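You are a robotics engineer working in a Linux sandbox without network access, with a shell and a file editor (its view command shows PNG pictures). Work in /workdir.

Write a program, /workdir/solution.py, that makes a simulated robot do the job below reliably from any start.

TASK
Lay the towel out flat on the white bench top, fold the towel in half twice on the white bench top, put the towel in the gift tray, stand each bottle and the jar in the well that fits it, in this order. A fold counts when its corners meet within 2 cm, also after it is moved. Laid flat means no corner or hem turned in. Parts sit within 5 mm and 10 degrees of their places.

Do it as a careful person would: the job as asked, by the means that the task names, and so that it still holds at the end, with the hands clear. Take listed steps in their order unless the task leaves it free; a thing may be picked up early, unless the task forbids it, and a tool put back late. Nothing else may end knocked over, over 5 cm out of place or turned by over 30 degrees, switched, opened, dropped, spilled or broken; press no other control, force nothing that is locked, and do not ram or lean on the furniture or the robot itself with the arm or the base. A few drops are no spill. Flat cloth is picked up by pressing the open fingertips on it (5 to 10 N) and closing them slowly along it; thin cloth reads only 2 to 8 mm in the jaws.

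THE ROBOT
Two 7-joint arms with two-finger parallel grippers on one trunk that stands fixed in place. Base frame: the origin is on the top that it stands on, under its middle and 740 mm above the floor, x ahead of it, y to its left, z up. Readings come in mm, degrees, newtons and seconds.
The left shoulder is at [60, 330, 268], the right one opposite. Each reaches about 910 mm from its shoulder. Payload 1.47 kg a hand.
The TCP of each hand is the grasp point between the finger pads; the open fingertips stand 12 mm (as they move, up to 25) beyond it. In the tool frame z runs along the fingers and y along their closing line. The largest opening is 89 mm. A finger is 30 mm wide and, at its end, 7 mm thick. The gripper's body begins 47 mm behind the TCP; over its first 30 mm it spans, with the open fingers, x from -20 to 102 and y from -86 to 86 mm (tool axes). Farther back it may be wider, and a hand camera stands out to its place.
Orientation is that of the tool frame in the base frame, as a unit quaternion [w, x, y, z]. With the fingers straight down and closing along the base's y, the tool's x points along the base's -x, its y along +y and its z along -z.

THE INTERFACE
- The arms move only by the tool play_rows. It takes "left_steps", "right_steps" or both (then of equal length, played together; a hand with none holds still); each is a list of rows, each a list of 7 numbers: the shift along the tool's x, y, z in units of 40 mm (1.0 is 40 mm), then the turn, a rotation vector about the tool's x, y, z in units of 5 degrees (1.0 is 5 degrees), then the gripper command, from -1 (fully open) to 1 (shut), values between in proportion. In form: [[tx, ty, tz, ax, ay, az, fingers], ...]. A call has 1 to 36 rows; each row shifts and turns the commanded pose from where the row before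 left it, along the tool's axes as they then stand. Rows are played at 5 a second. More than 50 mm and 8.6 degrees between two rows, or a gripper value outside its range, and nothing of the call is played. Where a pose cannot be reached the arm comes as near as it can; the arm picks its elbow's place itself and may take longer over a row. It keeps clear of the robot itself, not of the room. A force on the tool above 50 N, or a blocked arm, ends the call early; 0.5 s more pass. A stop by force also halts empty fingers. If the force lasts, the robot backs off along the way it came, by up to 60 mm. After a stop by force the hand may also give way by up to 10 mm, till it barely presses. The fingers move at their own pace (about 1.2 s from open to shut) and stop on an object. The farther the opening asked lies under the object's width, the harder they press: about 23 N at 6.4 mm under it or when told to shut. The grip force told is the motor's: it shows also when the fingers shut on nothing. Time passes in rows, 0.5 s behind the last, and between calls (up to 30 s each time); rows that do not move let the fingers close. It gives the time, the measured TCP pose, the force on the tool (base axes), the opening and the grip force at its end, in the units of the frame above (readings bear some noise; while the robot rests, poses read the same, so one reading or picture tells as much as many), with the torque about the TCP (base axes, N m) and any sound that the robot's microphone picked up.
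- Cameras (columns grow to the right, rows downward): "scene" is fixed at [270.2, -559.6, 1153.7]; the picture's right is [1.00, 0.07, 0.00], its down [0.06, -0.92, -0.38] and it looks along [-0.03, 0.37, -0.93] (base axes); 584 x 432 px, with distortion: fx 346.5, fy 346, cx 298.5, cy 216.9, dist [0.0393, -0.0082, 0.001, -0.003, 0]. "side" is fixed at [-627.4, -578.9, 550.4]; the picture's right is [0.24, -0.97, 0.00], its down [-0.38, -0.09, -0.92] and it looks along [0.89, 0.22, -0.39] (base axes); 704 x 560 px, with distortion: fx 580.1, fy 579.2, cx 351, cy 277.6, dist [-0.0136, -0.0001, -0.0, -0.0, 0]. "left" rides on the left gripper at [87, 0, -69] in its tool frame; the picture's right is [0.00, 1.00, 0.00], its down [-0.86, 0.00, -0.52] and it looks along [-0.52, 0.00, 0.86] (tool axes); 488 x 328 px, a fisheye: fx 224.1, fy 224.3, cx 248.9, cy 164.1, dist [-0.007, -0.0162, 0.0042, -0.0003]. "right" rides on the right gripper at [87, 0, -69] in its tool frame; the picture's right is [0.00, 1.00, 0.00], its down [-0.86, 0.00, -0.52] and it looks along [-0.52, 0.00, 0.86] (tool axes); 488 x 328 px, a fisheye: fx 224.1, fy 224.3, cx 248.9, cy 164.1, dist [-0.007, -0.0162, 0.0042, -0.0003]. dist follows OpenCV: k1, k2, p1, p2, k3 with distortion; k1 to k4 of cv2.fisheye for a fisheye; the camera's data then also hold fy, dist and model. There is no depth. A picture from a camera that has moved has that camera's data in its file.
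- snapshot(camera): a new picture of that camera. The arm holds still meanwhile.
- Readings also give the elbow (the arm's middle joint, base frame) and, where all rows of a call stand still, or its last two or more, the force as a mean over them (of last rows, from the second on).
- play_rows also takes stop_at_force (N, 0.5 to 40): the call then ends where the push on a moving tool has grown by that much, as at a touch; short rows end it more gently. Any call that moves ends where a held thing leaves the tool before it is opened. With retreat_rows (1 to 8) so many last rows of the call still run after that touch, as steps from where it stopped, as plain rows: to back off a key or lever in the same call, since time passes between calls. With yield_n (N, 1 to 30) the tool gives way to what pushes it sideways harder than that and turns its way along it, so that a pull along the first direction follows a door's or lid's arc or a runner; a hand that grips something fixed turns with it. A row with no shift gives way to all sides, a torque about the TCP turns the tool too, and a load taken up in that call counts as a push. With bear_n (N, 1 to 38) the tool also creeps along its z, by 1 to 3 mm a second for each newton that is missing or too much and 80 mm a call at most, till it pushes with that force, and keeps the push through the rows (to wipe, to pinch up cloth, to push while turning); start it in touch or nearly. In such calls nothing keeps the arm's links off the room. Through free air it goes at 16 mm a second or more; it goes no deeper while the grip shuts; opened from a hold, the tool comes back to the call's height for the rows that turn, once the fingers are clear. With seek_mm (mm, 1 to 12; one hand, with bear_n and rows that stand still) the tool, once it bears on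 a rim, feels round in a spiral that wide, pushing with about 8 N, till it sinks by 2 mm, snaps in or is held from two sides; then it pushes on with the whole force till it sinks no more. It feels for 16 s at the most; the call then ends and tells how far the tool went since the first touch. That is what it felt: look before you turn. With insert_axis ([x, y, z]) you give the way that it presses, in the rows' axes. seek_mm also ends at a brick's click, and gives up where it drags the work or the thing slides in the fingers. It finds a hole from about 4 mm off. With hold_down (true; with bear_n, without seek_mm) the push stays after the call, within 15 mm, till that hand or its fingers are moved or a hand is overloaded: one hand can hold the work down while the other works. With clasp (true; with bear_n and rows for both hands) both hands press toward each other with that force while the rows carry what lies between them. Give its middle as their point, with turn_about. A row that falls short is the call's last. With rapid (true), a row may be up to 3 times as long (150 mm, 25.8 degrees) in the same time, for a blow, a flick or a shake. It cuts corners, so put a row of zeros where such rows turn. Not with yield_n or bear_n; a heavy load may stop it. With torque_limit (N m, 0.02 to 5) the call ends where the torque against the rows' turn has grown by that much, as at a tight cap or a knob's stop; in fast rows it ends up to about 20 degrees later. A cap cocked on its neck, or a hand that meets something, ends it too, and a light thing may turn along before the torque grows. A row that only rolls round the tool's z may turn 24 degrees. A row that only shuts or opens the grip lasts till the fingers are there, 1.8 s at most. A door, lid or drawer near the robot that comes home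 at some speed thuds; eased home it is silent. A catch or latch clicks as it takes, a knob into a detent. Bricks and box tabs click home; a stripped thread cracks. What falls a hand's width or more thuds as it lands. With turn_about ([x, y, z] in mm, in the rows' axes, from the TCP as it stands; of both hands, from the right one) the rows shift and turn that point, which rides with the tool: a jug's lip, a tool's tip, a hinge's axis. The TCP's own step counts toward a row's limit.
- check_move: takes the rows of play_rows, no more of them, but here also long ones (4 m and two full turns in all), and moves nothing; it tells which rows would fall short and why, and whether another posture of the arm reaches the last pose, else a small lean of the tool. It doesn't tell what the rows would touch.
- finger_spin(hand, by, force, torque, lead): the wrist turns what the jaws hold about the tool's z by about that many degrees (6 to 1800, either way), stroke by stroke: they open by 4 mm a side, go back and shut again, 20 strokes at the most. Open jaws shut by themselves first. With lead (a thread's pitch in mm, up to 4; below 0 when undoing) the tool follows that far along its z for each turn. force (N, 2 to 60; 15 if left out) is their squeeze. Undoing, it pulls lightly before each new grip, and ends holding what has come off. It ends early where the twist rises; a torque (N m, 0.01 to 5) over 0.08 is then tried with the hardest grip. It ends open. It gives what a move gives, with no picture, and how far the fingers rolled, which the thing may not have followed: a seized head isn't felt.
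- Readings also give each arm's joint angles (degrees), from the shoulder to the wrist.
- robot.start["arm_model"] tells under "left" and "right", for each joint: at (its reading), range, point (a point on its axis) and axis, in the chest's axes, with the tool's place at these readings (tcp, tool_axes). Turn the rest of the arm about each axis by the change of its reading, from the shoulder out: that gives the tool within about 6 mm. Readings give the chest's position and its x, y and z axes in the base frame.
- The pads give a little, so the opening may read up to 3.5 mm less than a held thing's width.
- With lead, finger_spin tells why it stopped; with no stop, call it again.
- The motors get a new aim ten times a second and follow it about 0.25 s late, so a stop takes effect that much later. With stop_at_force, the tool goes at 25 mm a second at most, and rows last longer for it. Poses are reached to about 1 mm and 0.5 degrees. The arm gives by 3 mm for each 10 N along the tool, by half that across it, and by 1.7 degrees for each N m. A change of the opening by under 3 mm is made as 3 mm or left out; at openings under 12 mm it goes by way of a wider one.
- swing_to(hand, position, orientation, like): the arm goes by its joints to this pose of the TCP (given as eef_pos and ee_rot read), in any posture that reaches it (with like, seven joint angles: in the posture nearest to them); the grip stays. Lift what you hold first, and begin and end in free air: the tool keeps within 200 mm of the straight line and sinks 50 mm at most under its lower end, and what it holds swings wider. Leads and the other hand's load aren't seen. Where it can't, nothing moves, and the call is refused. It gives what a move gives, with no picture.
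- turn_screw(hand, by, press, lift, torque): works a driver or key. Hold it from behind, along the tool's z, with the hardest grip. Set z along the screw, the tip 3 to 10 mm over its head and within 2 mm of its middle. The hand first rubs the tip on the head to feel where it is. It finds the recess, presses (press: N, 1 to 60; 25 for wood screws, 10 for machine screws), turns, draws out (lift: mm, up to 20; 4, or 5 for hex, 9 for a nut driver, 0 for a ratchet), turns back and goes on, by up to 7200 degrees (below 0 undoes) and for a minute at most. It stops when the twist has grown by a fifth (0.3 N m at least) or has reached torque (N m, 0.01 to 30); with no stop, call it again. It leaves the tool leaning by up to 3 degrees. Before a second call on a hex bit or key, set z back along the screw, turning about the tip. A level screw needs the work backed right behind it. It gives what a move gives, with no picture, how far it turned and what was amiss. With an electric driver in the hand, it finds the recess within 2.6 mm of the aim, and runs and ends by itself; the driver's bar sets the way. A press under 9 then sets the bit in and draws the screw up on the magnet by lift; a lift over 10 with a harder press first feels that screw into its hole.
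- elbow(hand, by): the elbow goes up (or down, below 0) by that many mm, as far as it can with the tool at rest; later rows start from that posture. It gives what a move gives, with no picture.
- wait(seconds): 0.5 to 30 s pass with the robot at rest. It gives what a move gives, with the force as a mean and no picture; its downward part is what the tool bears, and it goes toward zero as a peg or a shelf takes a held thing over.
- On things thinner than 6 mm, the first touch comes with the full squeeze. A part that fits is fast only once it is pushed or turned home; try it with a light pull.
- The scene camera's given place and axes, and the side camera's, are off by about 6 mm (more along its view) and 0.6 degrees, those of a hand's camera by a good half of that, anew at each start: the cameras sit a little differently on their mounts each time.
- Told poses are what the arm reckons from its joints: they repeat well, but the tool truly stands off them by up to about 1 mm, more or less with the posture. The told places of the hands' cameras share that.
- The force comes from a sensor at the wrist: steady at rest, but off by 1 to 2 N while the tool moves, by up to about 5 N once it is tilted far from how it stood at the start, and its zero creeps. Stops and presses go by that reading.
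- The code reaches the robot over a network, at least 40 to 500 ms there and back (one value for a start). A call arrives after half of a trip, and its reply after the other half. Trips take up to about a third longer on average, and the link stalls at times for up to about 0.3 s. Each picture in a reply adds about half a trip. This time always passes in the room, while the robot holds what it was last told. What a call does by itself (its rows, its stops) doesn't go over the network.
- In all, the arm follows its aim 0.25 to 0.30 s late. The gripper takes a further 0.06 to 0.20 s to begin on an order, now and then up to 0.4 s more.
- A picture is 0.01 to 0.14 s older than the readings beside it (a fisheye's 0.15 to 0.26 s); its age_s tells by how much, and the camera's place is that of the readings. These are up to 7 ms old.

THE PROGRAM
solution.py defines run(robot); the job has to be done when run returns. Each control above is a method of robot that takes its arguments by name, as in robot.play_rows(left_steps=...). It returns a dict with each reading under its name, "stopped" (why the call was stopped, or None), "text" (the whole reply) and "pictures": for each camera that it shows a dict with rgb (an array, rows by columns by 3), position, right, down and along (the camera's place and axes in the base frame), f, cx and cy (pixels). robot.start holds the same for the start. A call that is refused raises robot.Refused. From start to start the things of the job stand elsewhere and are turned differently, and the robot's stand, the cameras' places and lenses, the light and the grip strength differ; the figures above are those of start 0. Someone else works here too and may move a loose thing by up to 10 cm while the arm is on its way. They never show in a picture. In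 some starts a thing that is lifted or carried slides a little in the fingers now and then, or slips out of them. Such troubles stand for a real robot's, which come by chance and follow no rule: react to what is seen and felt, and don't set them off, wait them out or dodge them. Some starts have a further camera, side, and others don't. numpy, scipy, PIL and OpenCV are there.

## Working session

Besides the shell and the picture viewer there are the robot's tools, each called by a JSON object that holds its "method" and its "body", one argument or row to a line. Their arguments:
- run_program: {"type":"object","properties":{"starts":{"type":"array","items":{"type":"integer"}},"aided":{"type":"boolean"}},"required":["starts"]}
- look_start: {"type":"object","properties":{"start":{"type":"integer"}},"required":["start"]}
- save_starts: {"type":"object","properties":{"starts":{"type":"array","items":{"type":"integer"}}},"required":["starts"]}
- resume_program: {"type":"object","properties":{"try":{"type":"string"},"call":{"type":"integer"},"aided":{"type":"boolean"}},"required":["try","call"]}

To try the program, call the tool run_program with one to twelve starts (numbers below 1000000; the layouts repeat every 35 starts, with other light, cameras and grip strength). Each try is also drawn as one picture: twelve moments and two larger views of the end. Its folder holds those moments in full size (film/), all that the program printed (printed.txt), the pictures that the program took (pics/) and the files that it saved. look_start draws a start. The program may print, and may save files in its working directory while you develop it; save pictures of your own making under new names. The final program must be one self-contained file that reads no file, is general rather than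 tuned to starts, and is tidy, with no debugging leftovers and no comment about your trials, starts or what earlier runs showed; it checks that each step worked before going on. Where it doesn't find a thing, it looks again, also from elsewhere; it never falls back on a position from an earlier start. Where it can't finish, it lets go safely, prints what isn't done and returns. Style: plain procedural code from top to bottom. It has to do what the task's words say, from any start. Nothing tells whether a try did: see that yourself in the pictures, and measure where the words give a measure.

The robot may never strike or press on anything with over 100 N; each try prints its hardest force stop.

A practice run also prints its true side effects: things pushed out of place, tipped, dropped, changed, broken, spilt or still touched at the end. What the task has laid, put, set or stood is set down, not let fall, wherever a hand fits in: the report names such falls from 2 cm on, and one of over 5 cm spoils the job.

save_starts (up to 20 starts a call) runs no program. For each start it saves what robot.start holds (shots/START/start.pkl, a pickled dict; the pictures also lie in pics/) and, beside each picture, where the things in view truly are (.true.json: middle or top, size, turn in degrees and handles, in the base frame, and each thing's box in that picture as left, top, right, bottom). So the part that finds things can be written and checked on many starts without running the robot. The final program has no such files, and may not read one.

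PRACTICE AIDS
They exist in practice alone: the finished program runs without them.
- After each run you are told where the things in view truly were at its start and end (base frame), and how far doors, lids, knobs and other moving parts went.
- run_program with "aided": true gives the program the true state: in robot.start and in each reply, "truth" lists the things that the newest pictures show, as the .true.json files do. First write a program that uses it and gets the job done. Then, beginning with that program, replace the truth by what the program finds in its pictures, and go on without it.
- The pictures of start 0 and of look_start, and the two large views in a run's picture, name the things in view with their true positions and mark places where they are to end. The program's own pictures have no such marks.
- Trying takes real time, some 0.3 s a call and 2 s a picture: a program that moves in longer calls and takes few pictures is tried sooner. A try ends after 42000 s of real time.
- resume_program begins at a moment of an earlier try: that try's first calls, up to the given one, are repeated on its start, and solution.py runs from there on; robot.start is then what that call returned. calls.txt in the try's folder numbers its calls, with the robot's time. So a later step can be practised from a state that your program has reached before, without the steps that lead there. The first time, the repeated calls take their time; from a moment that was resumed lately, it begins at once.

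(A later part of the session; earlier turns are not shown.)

```bash
cd /workdir; cat src/p2_vision.py src/p3_towel_vision.py
```

```text
# ---------------------------------------------------------------- pictures

def camera_axes(pic):
    return np.column_stack([pic["right"], pic["down"], pic["along"]])


def remounted(pic, offset):
    """A picture whose camera is shifted and turned by an offset, given along and about its own axes."""
    axes = camera_axes(pic)
    right, down, along = (axes @ Rotation.from_rotvec(offset[3:], degrees=True).as_matrix()).T
    return {**pic, "position": pic["position"] + axes @ offset[:3], "right": right, "down": down, "along": along}


def picture(camera):
    pic = known["robot"].snapshot(camera=camera)["pictures"][camera]
    return remounted(pic, known["mount"].get(camera, np.zeros(6)))


def project(pic, points):
    d = np.asarray(points, float) - pic["position"]
    x, y, z, k = d @ pic["right"], d @ pic["down"], d @ pic["along"], pic["dist"]
    if pic["model"] == "fisheye":
        r = np.hypot(x, y) + 1e-9
        theta = np.arctan2(r, z)
        t2 = np.minimum(theta, 1.5) ** 2
        scale = theta * (1 + t2 * (k[0] + t2 * (k[1] + t2 * (k[2] + t2 * k[3])))) / r
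        u, v = x * scale, y * scale
    else:
        x, y = (np.clip(c / np.maximum(z, 1e-3), -1.4, 1.4) for c in (x, y))
        r2 = x * x + y * y
        scale = 1 + r2 * (k[0] + r2 * (k[1] + r2 * k[4]))
        u = x * scale + 2 * k[2] * x * y + k[3] * (r2 + 2 * x * x)
        v = y * scale + k[2] * (r2 + 2 * y * y) + 2 * k[3] * x * y
    return np.stack([u * pic["f"] + pic["cx"], v * pic["fy"] + pic["cy"]], -1)


def sample(pic, image, points, z):
    """The values that an image of this camera shows at points (rows by columns by 2) of a level plane."""
    uv = project(pic, np.concatenate([points, np.full(points.shape[:-1] + (1,), z)], -1)).astype(np.float32)
    return cv2.remap(image, uv[..., 0], uv[..., 1], cv2.INTER_LINEAR)


def grid(centre, half, mm):
    ticks = np.arange(-half, half + mm / 2, mm)
    return np.stack(np.meshgrid(centre[0] + ticks, centre[1] + ticks), -1)


def unhidden(pic):
    """1 where a picture shows the room, 0 on a fisheye's dark rim and on the hand's own open fingers."""
    v, u = np.indices(pic["rgb"].shape[:2])
    seen = (u > 1) & (v > 1) & (u < u.max() - 1) & (v < v.max() - 1)
    if pic["model"] == "fisheye":
        x, y = (u - pic["cx"]) / pic["f"], (v - pic["cy"]) / pic["f"]
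        seen &= (np.hypot(x, y) < 1.0) & ((y < 0.09) | ((abs(x) < 0.25) & (y < 0.48)))
    return seen.astype(np.float32)


def balanced(pic):
    """The picture's colours, scaled so that the white bench reads 1."""
    rgb = pic["rgb"].astype(np.float32)
    pixels = rgb[unhidden(pic) > 0][::5]
    pale = pixels[np.ptp(pixels, axis=1) < 0.25 * pixels.max(1)]
    light = pale.sum(1)
    return rgb / np.median(pale[light >= np.percentile(light, 50)], axis=0)


def view_pose(hand, point, height, yaw):
    """The pose that holds the camera over a point, with that point in the middle of the picture's free part."""
    p = pose(point, height, unwound(hand, point, yaw), 15)
    p[:3] -= tool_axes(p[3:]) @ CAMERA_ON_TOOL
    return p


def look_down(point, height, yaws, hands=HANDS):
    """Take a picture from above a point, with the hand and the yaw that get there best. Returns hand and picture."""
    options = []
    for hand, yaw, back in itertools.product(hands, yaws, (0, 50, 100, 150)):
        over = point + back * unit(np.array([380.0, 0.0]) - point)
        goal = view_pose(hand, over, height, yaw)
        margin = way_margin({hand: [goal]})
        now = pose_of(hand)
        effort = np.linalg.norm(goal[:2] - now[:2]) / 5 + abs(goal[3] - now[3])
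        options.append((20 * min(margin, 10) - 4 * back - effort, hand, goal))
    _, hand, goal = max(options, key=lambda option: option[0])
    travel({hand: goal}, {hand: WIDEST})
    pic = picture(hand)
    for arm in HANDS:
        unwind(arm)
    return hand, pic


# ---------------------------------------------------------------- seeing the towel

def resampled(contour):
    """A closed contour with one point a millimetre, running counter-clockwise."""
    if cv2.contourArea(contour.astype(np.float32), True) < 0:
        contour = contour[::-1]
    closed = np.vstack([contour, contour[:1]])
    run = np.concatenate([[0], np.cumsum(np.linalg.norm(np.diff(closed, axis=0), axis=1))])
    at = np.arange(0, run[-1], 1.0)
    return np.column_stack([np.interp(at, run, closed[:, 0]), np.interp(at, run, closed[:, 1])])


def towel_in(pic, centre, half=380, z=3.0, mm=1.0):
    """The towel's outline on a level plane, or None where the picture does not show it."""
    points = grid(centre, half, mm)
    top = sample(pic, balanced(pic), points, z)
    seen = sample(pic, unhidden(pic), points, z) > 0.99
    red, green, blue = np.moveaxis(cv2.GaussianBlur(top, (0, 0), 1.0), -1, 0)
    pink = (red + blue) / 2 - green
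    sure = (pink > 0.2 * (red + green + blue + 0.2) / 3) & (red > blue) & (blue > 0.9 * green) & seen
    count, labels, stats, _ = cv2.connectedComponentsWithStats(sure.astype(np.uint8))
    if count < 2 or stats[1:, cv2.CC_STAT_AREA].max() * mm * mm < 3000:
        return None
    sure = (labels == 1 + stats[1:, cv2.CC_STAT_AREA].argmax()).astype(np.uint8)
    inner = cv2.erode(sure, np.ones((7, 7), np.uint8)).astype(np.float32)
    weight = cv2.GaussianBlur(inner, (0, 0), 6)
    level = cv2.GaussianBlur(pink * inner, (0, 0), 6) / np.maximum(weight, 1e-4)
    mask = ((pink > level / 2) & (weight > 0.003) & seen | (inner > 0)).astype(np.uint8)
    contour = max(cv2.findContours(mask, cv2.RETR_EXTERNAL, cv2.CHAIN_APPROX_NONE)[0], key=cv2.contourArea)[:, 0]
    open_view = cv2.erode(seen.astype(np.uint8), np.ones((7, 7), np.uint8), borderValue=0)
    outline = resampled(points[0, 0] + mm * contour.astype(float))
    return {"outline": outline, "area": cv2.contourArea(outline.astype(np.float32)), "picture": pic,
            "centre": points[mask > 0].mean(0), "whole": open_view[contour[:, 1], contour[:, 0]].all()}


def fitted_line(points):
    middle = points.mean(0)
    way = np.linalg.svd(points - middle, full_matrices=False)[2][0]
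    return middle, way * np.sign(way @ (points[-1] - points[0]))


def crossing(line_a, line_b):
    (p, u), (q, v) = line_a, line_b
    return p + u * np.linalg.lstsq(np.column_stack([u, -v]), q - p, rcond=None)[0][0]


def straight_run(outline, start, sense):
    """How far the outline runs straight on from a corner, and its direction there."""
    length = 20
    for longer in range(30, min(len(outline) // 2, 520), 10):
        points = outline[(start + sense * np.arange(5, longer)) % len(outline)]
        middle, way = fitted_line(points)
        if abs((points - middle) @ [-way[1], way[0]]).max() > 1.5 + 0.015 * longer:
            break
        length = longer
    return length, fitted_line(outline[(start + sense * np.arange(5, min(length, 50))) % len(outline)]), \
        outline[(start + sense * length) % len(outline)]


def shadow_beside(pic, grey, tip, way, outward, length):
    """How much darker the bench is just outside an edge than farther off: a crease throws a shadow, a hem hardly."""
    along = tip + np.arange(8, min(length, 50), 3)[:, None] * way
    profile = np.median(sample(pic, grey, along[:, None] + np.arange(5, 24, 2)[:, None] * outward, 0.0), axis=0)
    return max(0.0, 1 - profile[:2].mean() / max(profile[3:].max(), 1e-3))


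def corners_of(towel):
    """The outline's pointed places, each with how much it looks like one of the towel's own corners (0 to 1)."""
    outline, pic = towel["outline"], towel["picture"]
    grey = balanced(pic)[..., 1].copy()
    ahead, behind = np.roll(outline, -16, 0) - outline, outline - np.roll(outline, 16, 0)
    bend = wrap(np.degrees(np.arctan2(ahead[:, 1], ahead[:, 0]) - np.arctan2(behind[:, 1], behind[:, 0])))
    peaks = (bend > 35) & (bend >= np.max([np.roll(bend, k) for k in range(-14, 15)], axis=0))
    corners = []
    for i in np.nonzero(peaks)[0]:
        runs = [straight_run(outline, i, sense) for sense in (1, -1)]
        ways = [line[1] for _, line, _ in runs]
        angle = wrap(heading(ways[1]) - heading(ways[0]))
        if not 0 < angle < 150:
            continue
        tip = crossing(runs[0][1], runs[1][1])
        blunt = np.linalg.norm(outline - tip, axis=1).min()
        if blunt > 7:
            tip = outline[i]
        shadow = max(shadow_beside(pic, grey, tip, way, direction(heading(way) - 90 * sense), run[0])
                     for way, run, sense in zip(ways, runs, (1, -1)))
        shortest = min(run[0] for run in runs)
        likeness = np.exp(-((angle - 90) / 22) ** 2 - (max(shadow - 0.1, 0) / 0.08) ** 2 - (max(blunt - 3, 0) / 4) ** 2) \
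            * min(1.0, 0.4 + shortest / 80)
        corners.append({"tip": tip, "inward": heading(ways[0] + ways[1]), "angle": angle, "shadow": shadow,
                        "likeness": likeness, "edges": [(run[0], unit(run[2] - tip)) for run in runs]})
    return corners


def long_axis(outline):
    (_, _), (width, height), angle = cv2.minAreaRect(outline.astype(np.float32))
    return angle if width > height else angle + 90


def search_towel():
    """A rough outline of the towel, from the fixed camera or else from the hands'."""
    middle = known["bench"][:2]
    towel = towel_in(picture("scene"), middle, 760, mm=2.0)
    if towel is None:
        travel({})
        towel = towel_in(picture("scene"), middle, 760, mm=2.0)
    for y in (0, 300, -300):
        if towel is None:
            towel = towel_in(look_down(np.array([350.0, y]), 520, (0,))[1], middle, 760, mm=2.0)
    if towel is None:
        raise Trouble("the towel is not to be seen")
    return towel


def look_at_towel(centre=None, axis=90.0, height=490):
    """The towel's whole outline, seen from right above it."""
    towel = None
    for _ in range(4):
        if centre is None:
            rough = search_towel()
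            centre, axis = rough["centre"], long_axis(rough["outline"])
        hand, pic = look_down(centre, height, (axis + 90, axis - 90))
        towel = towel_in(pic, centre)
        if towel is not None and towel["whole"]:
            break
        centre, axis = (None, axis) if towel is None else (towel["centre"], long_axis(towel["outline"]))
        height += 25
    if towel is None:
        raise Trouble("the towel is not to be seen")
    return {**towel, "hand": hand}
```

```bash
cd /workdir; cat src/p6_fold.py src/p7_packet.py src/p9_run.py
```

```text
# ---------------------------------------------------------------- the first fold
# The towel is lifted by its long middle line and laid down as a strip, open side toward the robot. The strip's right
# end comes to lean against the tray's rim, where it can be taken by its faces for the second fold.

CREASE_INSET = 20.0     # how far inside the cloth's edge a hand takes the crease
TILT = 35.0
OVERHANG = 19.0         # how far beyond the rim's inner face the strip's end is held when it is let go


def measure_towel(towel):
    """A towel's outline, corrected by a view from the opposite side, which cancels the camera's offset on its mount."""
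    yaws = [pose_of(towel["hand"])[3] + 180 + turn for turn in (0, 20, -20)]
    pic = look_down(towel["centre"], towel["picture"]["position"][2], yaws, [towel["hand"]])[1]
    other = towel_in(pic, towel["centre"])
    if other is None or np.linalg.norm(other["centre"] - towel["centre"]) > 25:
        return None
    return towel["outline"] + ((other["centre"] - towel["centre"]) / 2 if other["whole"] else 0)


def middle_line(outline):
    """The frame and the length of the line that joins the middles of the towel's short edges."""
    axis, ends = long_axis(outline), []
    for end in (1, -1):
        corners = [outline[(outline @ (end * direction(axis) + direction(axis + side))).argmax()] for side in (90, -90)]
        ends.append(outline[np.linalg.norm(outline - np.mean(corners, axis=0), axis=1).argmin()])
    return np.array([*np.mean(ends, axis=0), heading(ends[0] - ends[1]) - 90]), np.linalg.norm(ends[0] - ends[1])


def on_crease(frame, along, z, hold, tilt=0.0):
    """Poses of both hands on a line across a frame: wrists splayed apart, fingers tilted toward the far side."""
    poses = side_by_side(frame, along - 25 * np.sin(np.radians(tilt)), hold["span"], z, hold["yaws"])
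    for hand in HANDS:
        sense = np.sin(np.radians(hold["yaws"][hand]))
        poses[hand][4:] = -hold["splay"] * SIDE[hand] * sense, -tilt * sense
        poses[hand][:2] += SIDE[hand] * 25 * np.sin(np.radians(hold["splay"])) * direction(frame[2] + 90)
    return poses


def drawn_back(p, distance, upward=0.0):
    """A pose moved back along its fingers, and along its closing line toward the upper finger."""
    axes = tool_axes(p[3:])
    return np.array([*(p[:3] - distance * axes[:, 2] + upward * np.sign(axes[2, 1]) * axes[:, 1]), *p[3:]])


def crease_holds(frame, span):
    """The ways in which two hands can take the ends of the line across a frame's middle."""
    for flip, cameras, splay in itertools.product((0, 180), ((90, -90), (-90, -90), (90, 90)), (0, 8, 16)):
        turned = np.array([*frame[:2], wrap(frame[2] + flip)])
        if abs(turned[2]) < 115:
            yaws = {hand: unwound(hand, to_base(turned, 0, SIDE[hand] * span / 2), turned[2] + yaw) - turned[2]
                    for hand, yaw in zip(HANDS, cameras)}
            yield {"frame": turned, "span": span, "splay": splay, "yaws": yaws}


def folding_way(hold, target):
    """Lift the crease until both halves hang, carry it to the target, lay the halves down together and draw back.

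    The hems first sweep the bench almost level, which turns them all the same way. The hands' tilt takes up the
    length by which the upper half would otherwise overhang the lower. The right hand stays higher by the rim.
    """
    half = TOWEL_SHORT / 2
    steps = ((half + 50, half + 54, 10), (half + 50, half + 34, 24), (half - 30, half - 14, 24), (25, 48, 24),
             (0, TOUCH_Z + 7, 24))
    down = []
    for back, z, higher in steps:
        down.append(on_crease(target, half / 2 - back - 20, z, hold, -TILT))
        down[-1]["right"][2] += higher
    clear = {hand: drawn_back(p, 50, 10) for hand, p in down[-1].items()}
    return joined([on_crease(hold["frame"], 0, half + 65, hold), *down, clear, on_crease(target, half / 2, 160, hold)])


def plan_first_fold(outline):
    """The hold and the way that fold a flat towel onto the rim, or None if the hands cannot do it from there."""
    frame, length = middle_line(outline)
    tray, plans = known["tray"], []
    for hold in crease_holds(frame, length - 2 * CREASE_INSET):
        taking = way_margin(joined([on_crease(hold["frame"], 0, z, hold) for z in (TOUCH_Z, 130)]))
        for along in range(-60, 61, 15) if taking > 0 else ():
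            target = np.array([*to_base(tray, along, RIM_INSIDE - OVERHANG + length / 2), tray[2]])
            way = folding_way(hold, target)
            margin = min(taking, way_margin(way))
            plans.append((min(margin, 20) - hold["splay"] / 3 - abs(along + 30) / 15, margin, hold, way))
    best = max(plans, key=lambda plan: plan[0], default=None)
    return best[2:] if best and best[1] > 0 else None


def open_over_lower_finger(hands, gap):
    """Open tilted hands so that the lower finger stays where it is."""
    parts = np.array([0.3, 0.6, 1, 1, 1])
    play({hand: np.array([drawn_back(pose_of(hand), 0, part * (gap - gap_of(hand)) / 2) for part in parts]) for hand in hands},
         {hand: gap_of(hand) + parts * (gap - gap_of(hand)) for hand in hands})


def look_from_right(point, height, z):
    """The towel's outline at the height z, seen by the right hand from above a point, as (along, across) the tray."""
    pic = look_down(point, height, [known["tray"][2]], ["right"])[1]
    if to_frame(known["tray"], point)[1] < 150 and not tray_unmoved(pic):
        look_at_tray()
    towel = towel_in(pic, point, 450, z)
    return np.empty((0, 2)) if towel is None else np.column_stack(to_frame(known["tray"], towel["outline"]))


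def strip_is_even(outline):
    """Whether an outline, in the tray's frame, is that of a towel whose long edges lie on each other."""
    if not len(outline) or abs(np.ptp(outline[:, 1]) - TOWEL_LONG) > 35:
        return False
    stations = outline[:, 1].max() - np.arange(20, 300, 20)
    widths = [np.ptp(outline[abs(outline[:, 1] - station) < 3, 0]) for station in stations]
    return TOWEL_SHORT / 2 - 12 < min(widths) and max(widths) < TOWEL_SHORT / 2 + 11


def fold_first(hold, way):
    """Fold the flat towel into a strip. Returns how far along the tray it lies, or None if it came out wrong."""
    if not pinch(on_crease(hold["frame"], 0, TOUCH_Z + 6, hold), 50):
        return put_down(HANDS)
    go({hand: way[hand][:2] + way[hand][2:3] * 4 for hand in HANDS}, step=28)
    go({hand: way[hand][3:6] for hand in HANDS}, step=48)
    open_over_lower_finger(HANDS, 24)
    go({hand: way[hand][6:] for hand in HANDS}, step=25)
    middle = (way["left"][-1][:2] + way["right"][-1][:2]) / 2 - TOWEL_SHORT / 4 * direction(known["tray"][2])
    outline = look_from_right(middle, 400, 6.0)
    return outline[:, 0].mean() if strip_is_even(outline) else None
# ---------------------------------------------------------------- the second fold

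LEAD = (-3.0, 11.0)     # how far the upper half is laid beyond the lower, as the bend and the tray's rim draw it back
END_HELD = 17.0         # how much of the strip's upright end is between the fingers
GATHER_GAP = 80.0
TIPS_BEYOND = 15.5      # how far the fingertips stand beyond the TCP at that opening


def in_tray(along, across, turn):
    return np.array([*to_base(known["tray"], along, across), known["tray"][2] + turn])


def jaws_at(along, across, z, tilt=0.0):
    """The right hand's pose with its shut fingertips at a point in the tray's frame, tilted to point to the right."""
    tray, lean = known["tray"], np.radians(tilt)
    return pose(to_base(tray, along, across + 25 * np.sin(lean)), z + 25 * np.cos(lean), tray[2], 0, -tilt)


def press_and_slide(frames, z):
    """Rest the right hand's open fingertips lightly on the cloth, at the height z, and slide it through these frames."""
    way = [pose(frame, z + TIPS_BEYOND, frame[2]) for frame in frames]
    way = [p + [0, 0, 0, unwound("right", way[-1], way[-1][3]) - way[-1][3], 0, 0] for p in way]
    travel({"right": at_height(way[0], 130)}, {"right": GATHER_GAP}, 130)
    go({"right": [at_height(way[0], way[0][2] + 25)]})
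    go({"right": way[:1] + way + way[-1:] * 2 + [at_height(way[-1], way[-1][2] + 20)]}, step=8)
    go({"right": [at_height(way[-1], 150)]})


def end_on_rim(along):
    """Slide the strip until its end stands up against the rim. Returns the end's outline there, or None."""
    for _ in range(5):
        outline = look_from_right(to_base(known["tray"], along + 30, RIM_INSIDE - 10), 320, TRAY_HEIGHT + 10)
        end = outline[outline[:, 1] < RIM_INSIDE + 20]
        if len(end) < 100:
            return None
        along = (end[:, 0].min() + end[:, 0].max()) / 2
        overhang = RIM_INSIDE - np.median(end[abs(end[:, 0] - along) < 20, 1])
        if overhang < 13:
            return end if overhang > -12 else None
        press_and_slide([in_tray(along, 300 + shift, 90) for shift in (0, overhang - 11)], 9)
    return None


def take_end(along):
    """Close the fingers on the strip's upright end, just above the rim. True if both layers are held."""
    grip = jaws_at(along, TRAY_SIDE + 1, TRAY_HEIGHT + 3)
    travel({"right": at_height(grip, 130)}, {"right": 64}, 130)
    go({"right": [grip]}, step=20)
    play({"right": np.tile(grip, (16, 1))}, {"right": np.concatenate([np.linspace(64, 0, 11), np.zeros(5)])})
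    if gap_of("right") > 3.8:
        return True
    let_go(["right"])
    return False


def landing_way(along, across, tilt):
    """The way down that lays the strip's held end at a point in the tray's frame, and the way out from under it."""
    down = [jaws_at(along, across - back, z, lean) for back, z, lean in
            ((190, 205, 0), (100, 125, 10), (45, 70, tilt), (15, 38, tilt), (0, 24, tilt))]
    out = [drawn_back(down[-1], 20, -2), drawn_back(down[-1], 45, -2)]
    return down, out + [jaws_at(along, across, 130)]


def plan_landing(along, far_end):
    """How near to the tray the strip's far end has to be drawn for the hand to reach it, and the hand's tilt there."""
    options = [(across, tilt) for across in np.arange(far_end, 345, -15) for tilt in (40, 30, 20)]
    return max(options, key=lambda option: 20 * min(way_margin({"right": sum(landing_way(along, *option), [])}), 12)
               + option[0] + 6 * option[1])


def fold_second(along):
    """Turn the strip's right end over onto its left end. Returns the packet's rough middle, or None if that failed."""
    for _ in range(3):
        end = end_on_rim(along)
        if end is None:
            return None
        along = (end[:, 0].min() + end[:, 0].max()) / 2
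        if take_end(along):
            break
    else:
        return None
    far_end, tilt = plan_landing(along, RIM_INSIDE + TOWEL_LONG - 30)
    lift = [jaws_at(along, RIM_INSIDE + 15, 70), jaws_at(along, min(RIM_INSIDE + 50, far_end - 300), 125)]
    go({"right": lift + [jaws_at(along, far_end - back, 205) for back in (315, 264, 230, 230)]}, step=25)
    towel = towel_in(picture("right"), to_base(known["tray"], along, far_end - 60), 200, 6.0)
    if towel is None or not holding(["right"]):
        return put_down(["right"])
    outline = np.column_stack(to_frame(known["tray"], towel["outline"]))
    outline = outline[outline[:, 1] > outline[:, 1].max() - 40]
    tip = outline[(outline @ [-1, 1]).argmax()] + [along - end[:, 0].min(), -END_HELD] + LEAD
    down, out = landing_way(*tip, tilt)
    go({"right": down[:2]}, step=25)
    go({"right": down[2:]}, step=15)
    open_over_lower_finger(["right"], 20)
    go({"right": out[:2]}, step=12)
    go({"right": out[2:]}, step=30)
    return to_base(known["tray"], tip[0], tip[1] - TOWEL_LONG / 4)


# ---------------------------------------------------------------- putting the towel in the tray
# The layers of a packet shift if it hangs. So it is drawn low over the rim by its closed corner, with all its free
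# edges trailing, and is then turned in the bay. A packet's frame points to its hems; its open side is on the left.

GATHER_INSET = 44.0     # how far from both creases the packet is gathered
PACKET_TOP = 22.0       # the height to which the fingertips press the packet in the tray


def look_at_packet(point, toward, z, slack=13):
    """The frame of the twice folded towel near a point, or None if its outline is not a packet's, within a slack.

    The frame points to the end that lies in the direction toward.
    """
    for _ in range(3):
        pic = look_down(point, 330, [toward + turn for turn in (90, -90)], ["right"])[1]
        towel = towel_in(pic, point, 330, z)
        if towel is None or towel["whole"] and np.linalg.norm(towel["centre"] - point) < 40:
            break
        point = towel["centre"]
    if towel is None:
        return None
    if to_frame(known["tray"], point)[1] < TRAY_SIDE and not tray_unmoved(pic):
        look_at_tray()
    centre, sides, _ = cv2.minAreaRect(towel["outline"].astype(np.float32))
    neat = abs(np.sort(sides) - [TOWEL_SHORT / 2 + 5, TOWEL_LONG / 2]).max() < slack and towel["area"] > 0.7 * np.prod(sides)
    return np.array([*centre, toward + wrap(2 * (long_axis(towel["outline"]) - toward)) / 2]) if neat else None


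def gather(grip):
    """Press the open fingertips on several layers of cloth and close them slowly. True if all layers are held."""
    travel({"right": at_height(grip, 130)}, {"right": GATHER_GAP}, 130)
    go({"right": [at_height(grip, 60)]})
    move({"right": [grip]}, step=10)
    openings = np.concatenate([np.full(4, GATHER_GAP), np.linspace(GATHER_GAP, 0, 14), np.zeros(2)])
    play({"right": np.tile(pose_of("right"), (len(openings), 1))}, {"right": openings}, bear_n=7)
    return gap_of("right") > 11


def smooth_out():
    """Spread the fingers again, pressing lightly, which flattens what they gathered, and lift them."""
    openings = np.concatenate([np.zeros(3), np.linspace(gap_of("right"), GATHER_GAP - 4, 12), np.full(2, GATHER_GAP - 4)])
    play({"right": np.tile(pose_of("right"), (len(openings), 1))}, {"right": openings}, bear_n=5)
    go({"right": [at_height(pose_of("right"), 150)]}, step=20)


def draw_into_tray(packet):
    """Draw the packet over the rim until it lies aslant in the bay. True if it was held to the end."""
    point = to_base(packet, GATHER_INSET - TOWEL_LONG / 4, GATHER_INSET - TOWEL_SHORT / 4 - 2)
    if not gather(pose(point, 36, unwound("right", point, packet[2] - 135))):
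        smooth_out()
        return False
    held, goal = pose_of("right"), to_base(known["tray"], -48, -30)
    run, turn = np.linalg.norm(goal - held[:2]), unwound("right", goal, heading(goal - held[:2]) + 20) - held[3]
    steps = (run - 27, 35, 0.15), (run - 67, 50, 0.4), (92, 50, 0.85), (17, 30, 1), (0, 10, 1)
    go({"right": [pose(goal + left * unit(held[:2] - goal), held[2] + lift, held[3] + part * turn)
                  for left, lift, part in steps]}, step=15)
    kept = gap_of("right") > 8
    smooth_out()
    return kept


def turn_in_tray():
    """Turn the packet until its hems face the wells and slide it to the bay's middle. Returns its frame, or None."""
    packet = look_at_packet(in_tray(BAY_ALONG, 35, 0)[:2], known["tray"][2] + 55, PACKET_TOP + 8, 30)
    if packet is None:
        return None
    goal = in_tray(BAY_ALONG, 0, 0)
    press_and_slide([packet - [0, 0, 90], goal - [0, 0, 93]], PACKET_TOP)
    for _ in range(4):
        packet = look_at_packet(goal[:2], goal[2], PACKET_TOP, 18)
        if packet is None or np.linalg.norm(packet[:2] - goal[:2]) < 2.5 and abs(packet[2] - goal[2]) < 4:
            break
        press_and_slide([packet, goal], PACKET_TOP)
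    return packet


def stagger_in(pic, packet, z):
    """How far the top layer's corner lies inside the corner of a packet's outline, as a picture shows its two hems."""
    towel, insets = towel_in(pic, to_base(packet, TOWEL_LONG / 4, TOWEL_SHORT / 4), 110, z), []
    if towel is None:
        return np.inf
    outline, light = np.column_stack(to_frame(packet, towel["outline"])), np.log(balanced(pic).sum(-1) + 0.1)
    corner, depths = outline[outline.sum(1).argmax()], np.arange(0, 45, 0.5)
    for k, inward in enumerate(-np.eye(2)):
        hem = outline[(abs(corner[1 - k] - outline[:, 1 - k] - 35) < 17) & (abs(corner[k] - outline[:, k]) < 25)]
        if len(hem) < 10:
            return np.inf
        lines = hem[:, None] + depths[:, None] * inward
        profile = sample(pic, light, to_base(packet, lines[..., 0], lines[..., 1]), z).mean(0)
        step = abs(gaussian_filter1d(profile, 2, order=1) - gaussian_filter1d(median_filter(np.gradient(profile), 25), 2))
        insets.append(depths[(step > 0.004) & (step == maximum_filter1d(step, 9))].max(initial=0))
    return np.hypot(*insets)


def corners_meet(packet, z):
    """Whether a packet's layers end together at its open corner, seen from close above it."""
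    corner = to_base(packet, TOWEL_LONG / 4, TOWEL_SHORT / 4)
    return stagger_in(look_down(corner, 210, [packet[2] + turn for turn in (135, -45)], ["right"])[1], packet, z) < 19


def pack_towel():
    """Lay the towel flat, fold it twice and put it in the tray. True if every step came out right."""
    along = fold_first(*lay_flat())
    point = None if along is None else fold_second(along)
    for _ in range(3):
        packet = None if point is None else look_at_packet(point, known["tray"][2] + 90, 15.0)
        if packet is None or not corners_meet(packet, 22.0):
            return False
        if draw_into_tray(packet):
            packet = turn_in_tray()
            return packet is not None and corners_meet(packet, 27.0)
    return False
# ---------------------------------------------------------------- the job

def withdraw():
    """Set down whatever the hands still hold, and park them."""
    for hand in HANDS:
        if gap_of(hand) > known["gap"][hand] + 1.2:
            move({hand: [at_height(pose_of(hand), TOUCH_Z + 8)]}, step=10, stop_at_force=4)
            set_fingers({hand: min(gap_of(hand) + 30, WIDEST)}, 4)
        move({hand: [at_height(pose_of(hand), max(pose_of(hand)[2], 170))]}, step=25)
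    travel({})


def see_through(step, tries):
    """Repeat a step until it has worked, clearing the hands after any trouble. Returns what went wrong last, or None."""
    for _ in range(tries):
        try:
            if step():
                return None
            problem = "it did not come out right"
        except (Trouble, known["robot"].Refused) as trouble:
            problem = str(trouble)
            clear_hands()
    return problem


def clear_hands():
    try:
        withdraw()
    except (Trouble, known["robot"].Refused) as trouble:
        print("The hands could not be parked:", trouble)


def run(robot):
    known.clear()
    known.update(robot=robot, reading=robot.start, gap=dict.fromkeys(HANDS, WIDEST), places={}, mount={}, containers={})
    steps = [("finding the tray", survey, 2), ("folding the towel into the tray", pack_towel, 6),
             ("standing the bottles and the jar in their wells", stand_containers, 3)]
    for k, (name, step, tries) in enumerate(steps):
        problem = see_through(step, tries)
        if problem:
            print(f"Not done: {'; '.join(later[0] for later in steps[k:])} ({problem}).")
            break
    clear_hands()
```

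```bash
cd /workdir; cat tools/sweep.py tools/common.py tools/last.sh dev/mk.sh dev/res.sh; cat dev/hooks.py
```

```text
import glob,time,numpy as np
exec('\n'.join(open(f).read() for f in sorted(glob.glob('src/p*.py'))))
np.set_printoptions(suppress=True,precision=0)
for tray in [(360,-600,0),(360,-400,0),(360,-300,0),(360,-250,0),(360,-200,0),(360,-150,0),(310,-550,0),(260,-500,0),(607,-382,45),(537,-311,45)]:
    known.clear(); known.update(places={},tray=np.array(tray,float)); known['bench']=np.array([*to_base(tray,-40,350),tray[2]])
    t0=time.time(); f=place_for(TOWEL_LONG,TOWEL_SHORT)
    o=resampled(outline_of(f,440,272)[[0,1,3,2]]); p=plan_first_fold(o)
    print(tray,'place',f,place_for(272.,440.),place_for(540,200),'park',parked('left')[[0,1,3]],parked('right')[[0,1,3]])
    if p is None: print('   NO FOLD'); continue
    along=to_frame(known['tray'],p[1]['right'][-1])[0]-68
    far,tilt=plan_landing(along,RIM_INSIDE+TOWEL_LONG-30)
    m_land=way_margin({'right':sum(landing_way(along,far,tilt),[])})
    m_take=way_margin({'right':[jaws_at(along,RIM_INSIDE+b,z,t,40.,-1) for b,z,t in ((-70,140,52),(-35,13,52),(2,33,32))]})
    pk=in_tray(along,far-110,90); pt=to_base(pk,GATHER_INSET-110,GATHER_INSET-70); g=pose(pt,36,unwound('right',pt,pk[2]-135)); goal=to_base(known['tray'],-48,-30)
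    m_drag=way_margin({'right':[g,pose(goal,46,unwound('right',goal,heading(goal-pt)+20))]})
    print('   along %.0f splay %d m_fold %.0f far %.0f tilt %d m_land %.0f m_take %.0f m_drag %.0f'%(along,p[0]['splay'],way_margin(p[1]),far,tilt,m_land,m_take,m_drag),'%.1fs'%(time.time()-t0))
import pickle,glob,sys,ast,numpy as np
exec('\n'.join(open(f).read() for f in sorted(glob.glob('/workdir/src/p*.py'))))
np.set_printoptions(suppress=True,precision=1,linewidth=200)
def load(d):
    try: f=open(d+'/obs.pkl','rb')
    except OSError: return
    while True:
        try: o=pickle.load(f)
        except Exception: break
        if isinstance(o,list): yield from o
        else: yield o
def sheet(ims,cols,out='view/a.png'):
    h,w=ims[0].shape[:2]; S=np.zeros((h*((len(ims)+cols-1)//cols),w*cols,3),np.uint8)
    for k,im in enumerate(ims): S[h*(k//cols):h*(k//cols+1),w*(k%cols):w*(k%cols+1)]=im
    cv2.imwrite(out,S[...,::-1])
#!/bin/bash
# last.sh [cols size R]: log and pictures of the newest run (or $D)
cd /workdir; d=${D:-$(ls -td runs/* | head -1)}; grep -vE "\] (look|well|seat|take) (jar|shampoo|cond)" $d/log.txt | cut -c1-${W:-200} | sed 's/np.float64//g'; grep -E "None" $d/log.txt | grep -E "(jar|shampoo|cond)" | cut -c1-150; echo min wall $(grep -o "wall \[.*\]" $d/joints.txt | tr -d 'wal[],' | awk 'BEGIN{a=999;b=999}{if($1<a)a=$1;if($2<b)b=$2}END{print a,b}'); FLOW=1 R=${3:-260} python3 tools/obsview.py view/a.png ${1:-6} ${2:-230} top,corner $d
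#!/bin/bash
cd /workdir; python3 - "$@" <<'P'
import sys,ast
s='\n\n\n'.join(open(f).read().strip('\n') for f in sys.argv[1:])+'\n'
ast.parse(s); open('solution.py','w').write(s)
P
#!/bin/bash
# res.sh rundir 'python statements' [extra dev files]
cd /workdir; r=$1; s=$2; shift 2
{ echo "def job():"; echo "$s" | sed 's/^/    /'; echo "def run(robot):"; echo "    restore(robot,$(cat runs/$r/known.txt)); guarded(job)"; } > /tmp/var.py
dev/mk.sh src/p*.py dev/hooks.py dev/f0.py "$@" /tmp/var.py
# ---- practice-only logging
import pickle, builtins, time as _time
np.set_printoptions(suppress=True,linewidth=220,precision=1)
LOG=open('log.txt','w'); OBS=[]; T0=_time.time(); JL=open('joints.txt','w')
def log(*a): builtins.print(*a,file=LOG,flush=True)
def truth(name,r=None):
    for t in (r or known['last']).get('truth',[]):
        if t['name']==name: return t
def brief(h): return '%s %s gap %.1f/%.0fN F%s'%(h[0],np.round(pose_of(h)[:4]).astype(int).tolist(),gap_of(h),known['reading'][h+'_finger_force'],np.round(force_on(h)).astype(int).tolist())
def now(): return '[c%d %.0fs]'%(known.get('calls',0),known['reading']['time'])
class Counted:
    def __init__(s,r): s.r=r; s.start=r.start; s.Refused=r.Refused
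    def __getattr__(s,n):
        f=getattr(s.r,n)
        def g(**k):
            known['calls']=known.get('calls',0)+1; out=f(**k); known['last']=out if n not in ('swing_to','elbow') else known.get('last',out)
            if 'right_joint angles' in out: builtins.print(known['calls'],n[:5],'%.0fs'%out['time'],'real %.0f'%(_time.time()-T0),*[(h[0],np.int32(out[h+'_eef_pos']).tolist(),np.int32(out[h+'_joint angles']).tolist()) for h in HANDS],'wall',[int(min(999,wall_distance(out[h+'_elbow']))) for h in HANDS],file=JL,flush=True)
            if out.get('stopped') and 'as much as was asked' not in out['stopped']: log('   STOP',now(),out['stopped'][:150])
            if 'short' in out['text'] and n!='check_move': log('   SHORT',now(),[l for l in out['text'].split('\n') if 'short' in l][0][:200])
            return out
        return g
def record(cam,name,tag,**more):
    OBS.append(dict(cam=cam,truth=truth('towel'),all=known['last'].get('truth'),tag=tag,name=name,call=known.get('calls',0),poses={h:pose_of(h) for h in HANDS},**more))
    with open('obs.pkl','ab') as f: pickle.dump(OBS[-1],f)
def tw():
    t=truth('towel'); return t and (np.int32(t['own_corners']).tolist(),t['lies_open'],t['top_z'])
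def wrap_fn(name,after):
    if name not in globals(): return
    f=globals()[name]
    def g(*a,**k):
        out=f(*a,**k); after(out,*a,**k); return out
    globals()[name]=g
def _look(out,*a,**k):
    record(out['picture'],'hand','top',centre=out['centre'])
    log(now(),'#%d look'%(len(OBS)-1),'area %.2f'%(out['area']/TOWEL_LONG/TOWEL_SHORT),out['whole'],tw())
wrap_fn('look_at_towel',_look)
def _pinch(out,grips,*a,**k):
    log(now(),' pinch',out,*[brief(h) for h in grips])
    with open('grips.pkl','ab') as f: pickle.dump((len(OBS)-1,grips),f)
wrap_fn('pinch',_pinch)
wrap_fn('pull_taut',lambda out,*a,**k: log(now(),' span %.0f'%out,*[brief(h) for h in HANDS]))
def _lg(hands,*a,**k):
    log(now(),' let_go',*[brief(h) for h in hands]); return _let_go(hands,*a,**k)
_let_go=let_go; let_go=_lg
def shot(c,tag):
    cam=picture(c); record(cam,c,tag); log(now(),'#%d'%(len(OBS)-1),tag,tw()); return cam
def begin_aided(robot):
    robot=Counted(robot); r=robot.start
    known.update(robot=robot,reading=r,last=r,gap={h:(r[h+'_finger_gap'] if r[h+'_finger_gap']>15 else 0) for h in HANDS},places={},mount={})
    b=truth('white bench top'); known['bench']=np.array([*b['top'][:2],b['yaw']+90])
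    known['tray']=np.array([*to_base(known['bench'],40,-350),b['yaw']+90])
def begin_plain(robot):
    robot=Counted(robot); r=robot.start
    known.update(robot=robot,reading=r,last=r,gap={h:(r[h+'_finger_gap'] if r[h+'_finger_gap']>15 else 0) for h in HANDS},places={},mount={},containers={})
TN={"shampoo bottle":'small shampoo bottle',"conditioner bottle":'round conditioner bottle',"jar":'small mask jar'}
def tpos(name):
    t=truth(TN.get(name,name)); return t and (t['centre'],t['yaw'],t['tilt'])
def f1(v): return None if v is None else np.round(np.asarray(v,float),1).tolist()
wrap_fn('look_at_tray',lambda out,*a,**k: log(now(),'tray',f1(known['tray']),tpos('gift tray')))
wrap_fn('calibrate_right_camera',lambda out,*a,**k: log(now(),'mount',np.round(known['mount']['right'],2).tolist(),f1(out[:,:2])))
wrap_fn('look_at_container',lambda out,name,*a,**k: (record(lastpic(),'right','cont',what=name),log(now(),'look',name,out and (f1(out['frame']),out['floor'],out['lying']),tpos(name))))
wrap_fn('take_container',lambda out,name,*a,**k: log(now(),'take',name,out and (f1(out['grip']),f1(out['width']),out['seat'],'m',f1(out['margin']),'ahead',f1(out['ahead'])),brief('right')))
wrap_fn('seat_container',lambda out,name,*a,**k: log(now(),'seat',name,brief('right')))
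wrap_fn('set_aside',lambda out,name,plan: log(now(),'ASIDE',name,f1(plan['spare']),tpos(name)))
wrap_fn('draw_from_tray',lambda out,name: log(now(),'DRAW',name,tpos(name)))
wrap_fn('look_at_well',lambda out,name,*a,**k: log(now(),'well',name,f1(out),f1(well_of(name)),tpos(name)))
wrap_fn('reachable',lambda out,*a,**k: out or log(now(),'NOT reachable',known['last']['text'][:300].replace('\n',' ')))
_set_fingers=set_fingers
def set_fingers(gaps,rows=3):
    if known.get('verbose'): log(now(),'  fingers',*[brief(h) for h in gaps],'z %.1f'%pose_of('right')[2])
    return _set_fingers(gaps,rows)
def guarded(f):
    try: f()
    except Exception:
        import traceback; log(now(),traceback.format_exc()[-900:])
def tcorners():
    t=truth('towel')
    if not t: return None
    c=np.array(t['own_corners']); al,ac=to_frame(known['tray'],c); return np.round(np.column_stack([al,ac,c[:,2]])).astype(int).tolist()
def tspread():
    t=truth('towel')
    if not t: return None
    c=np.array(t['own_corners'])[:,:2]; return round(np.linalg.norm(c[:,None]-c,axis=-1).max())
def _even(out,o):
    if len(o):
        w=[np.ptp(o[abs(o[:,1]-s)<3,0]) for s in o[:,1].max()-np.arange(20,300,20) if (abs(o[:,1]-s)<3).any()]
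        log(now(),'strip',out,'len %.0f w %.0f..%.0f'%(np.ptp(o[:,1]),min(w),max(w)),tcorners())
wrap_fn('strip_is_even',_even)
wrap_fn('look_from_right',lambda out,point,*a: record(lastpic(),'hand','top',centre=np.array(point)))
wrap_fn('plan_first_fold',lambda out,*a: log(now(),'plan1',out and (f1(out[0]['frame']),f1(list(out[0]['yaws'].values())),out[0]['splay'],f1(to_frame(known['tray'],out[1]['right'][-1]))),tcorners()))
wrap_fn('end_on_rim',lambda out,*a: log(now(),'end',None if out is None else (f1(out.min(0)),f1(out.max(0))),f1(known['tray']),tcorners()))
wrap_fn('press_and_slide',lambda out,a,*r: log(now(),' slide',f1(a[-1]-a[0]),tcorners(),tspread()))
wrap_fn('take_end',lambda out,*a: log(now(),'take_end',out,brief('right'),tcorners()))
wrap_fn('plan_landing',lambda out,*a: log(now(),'landing',f1(out)))
wrap_fn('fold_second',lambda out,*a: log(now(),'FOLD2',tcorners(),tspread()))
wrap_fn('gather',lambda out,*a: log(now(),'gather',out,brief('right'),tcorners(),tspread()))
wrap_fn('draw_into_tray',lambda out,*a: log(now(),'CARRY',out,tcorners(),tspread()))
def _packet(out,point,toward,z,*a):
    pic=lastpic(); record(pic,'hand','top',centre=np.array(point)); t=towel_in(pic,point,330,z); tt=truth('towel')
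    if t: r=cv2.minAreaRect(t['outline'].astype(np.float32)); log(now(),'packet',out is not None,f1(to_frame(known['tray'],t['centre'])),f1(sorted(r[1])),'fill %.2f'%(t['area']/np.prod(r[1])),None if out is None else f1(out[2]),'true',tt and f1(to_frame(known['tray'],np.array(tt['centre']))),tspread())
wrap_fn('look_at_packet',_packet)
def lastpic(): return known['pic']
wrap_fn('picture',lambda out,*a: known.update(pic=out))
wrap_fn('survey',lambda out: open('known.txt','w').write(repr(dict(tray=known['tray'].tolist(),bench=known['bench'].tolist(),mount=known['mount']['right'].tolist(),wells={k:[float(x) for x in v] for k,v in known['wells'].items()}))))
wrap_fn('tray_unmoved',lambda out,pic: out or log(now(),'TRAY MOVED?'))
def restore(robot,K):
    begin_plain(robot); known.update(tray=np.array(K['tray']),bench=np.array(K['bench']),mount={'right':np.array(K['mount'])},wells=K['wells']); open('known.txt','w').write(repr(K))
def _stag(out,pic,packet,z):
    record(lastpic(),'right','corner',packet=packet,z=z,tray=known['tray']); log(now(),'#%d stagger'%(len(OBS)-1),f1(out),prel(packet))
def prel(packet):
    t=truth('towel')
    if not t: return None
    c=np.array(t['own_corners']); c=c[np.argsort(c[:,2])]; a,b=to_frame(packet,c); return [[round(a[k]-a[0]),round(b[k]-b[0]),round(c[k,2])] for k in range(4)],tspread()
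wrap_fn('stagger_in',_stag)
wrap_fn('pack_towel',lambda out: log(now(),'PACK',out,tspread()))
wrap_fn('fetch',lambda out,*a: log(now(),'fetch'))
wrap_fn('clear_hands',lambda out: log(now(),'clear_hands'))
_see=see_through
def see_through(step,tries):
    def logged():
        try: return step()
        except Exception:
            import traceback; log(now(),traceback.format_exc()[-700:]); raise
    return _see(logged,min(tries,known.get('tries',TRIES)))
TRIES=1
_run=run
def run(robot):
    robot=Counted(robot)
    guarded(lambda: _run(robot))
wrap_fn('unwind',lambda out,h: abs(known['reading'][h+'_joint angles'][2])>=30 and log(now(),'STILL WOUND',h,known['reading'][h+'_joint angles']))

wrap_fn('landing_way',lambda out,*a: sys._getframe(2).f_code.co_name=='fold_second' and (record(lastpic(),'hand','top',centre=to_base(known['tray'],a[0],a[1]-60)),log(now(),'aim',f1(a),tcorners())))
import sys
```

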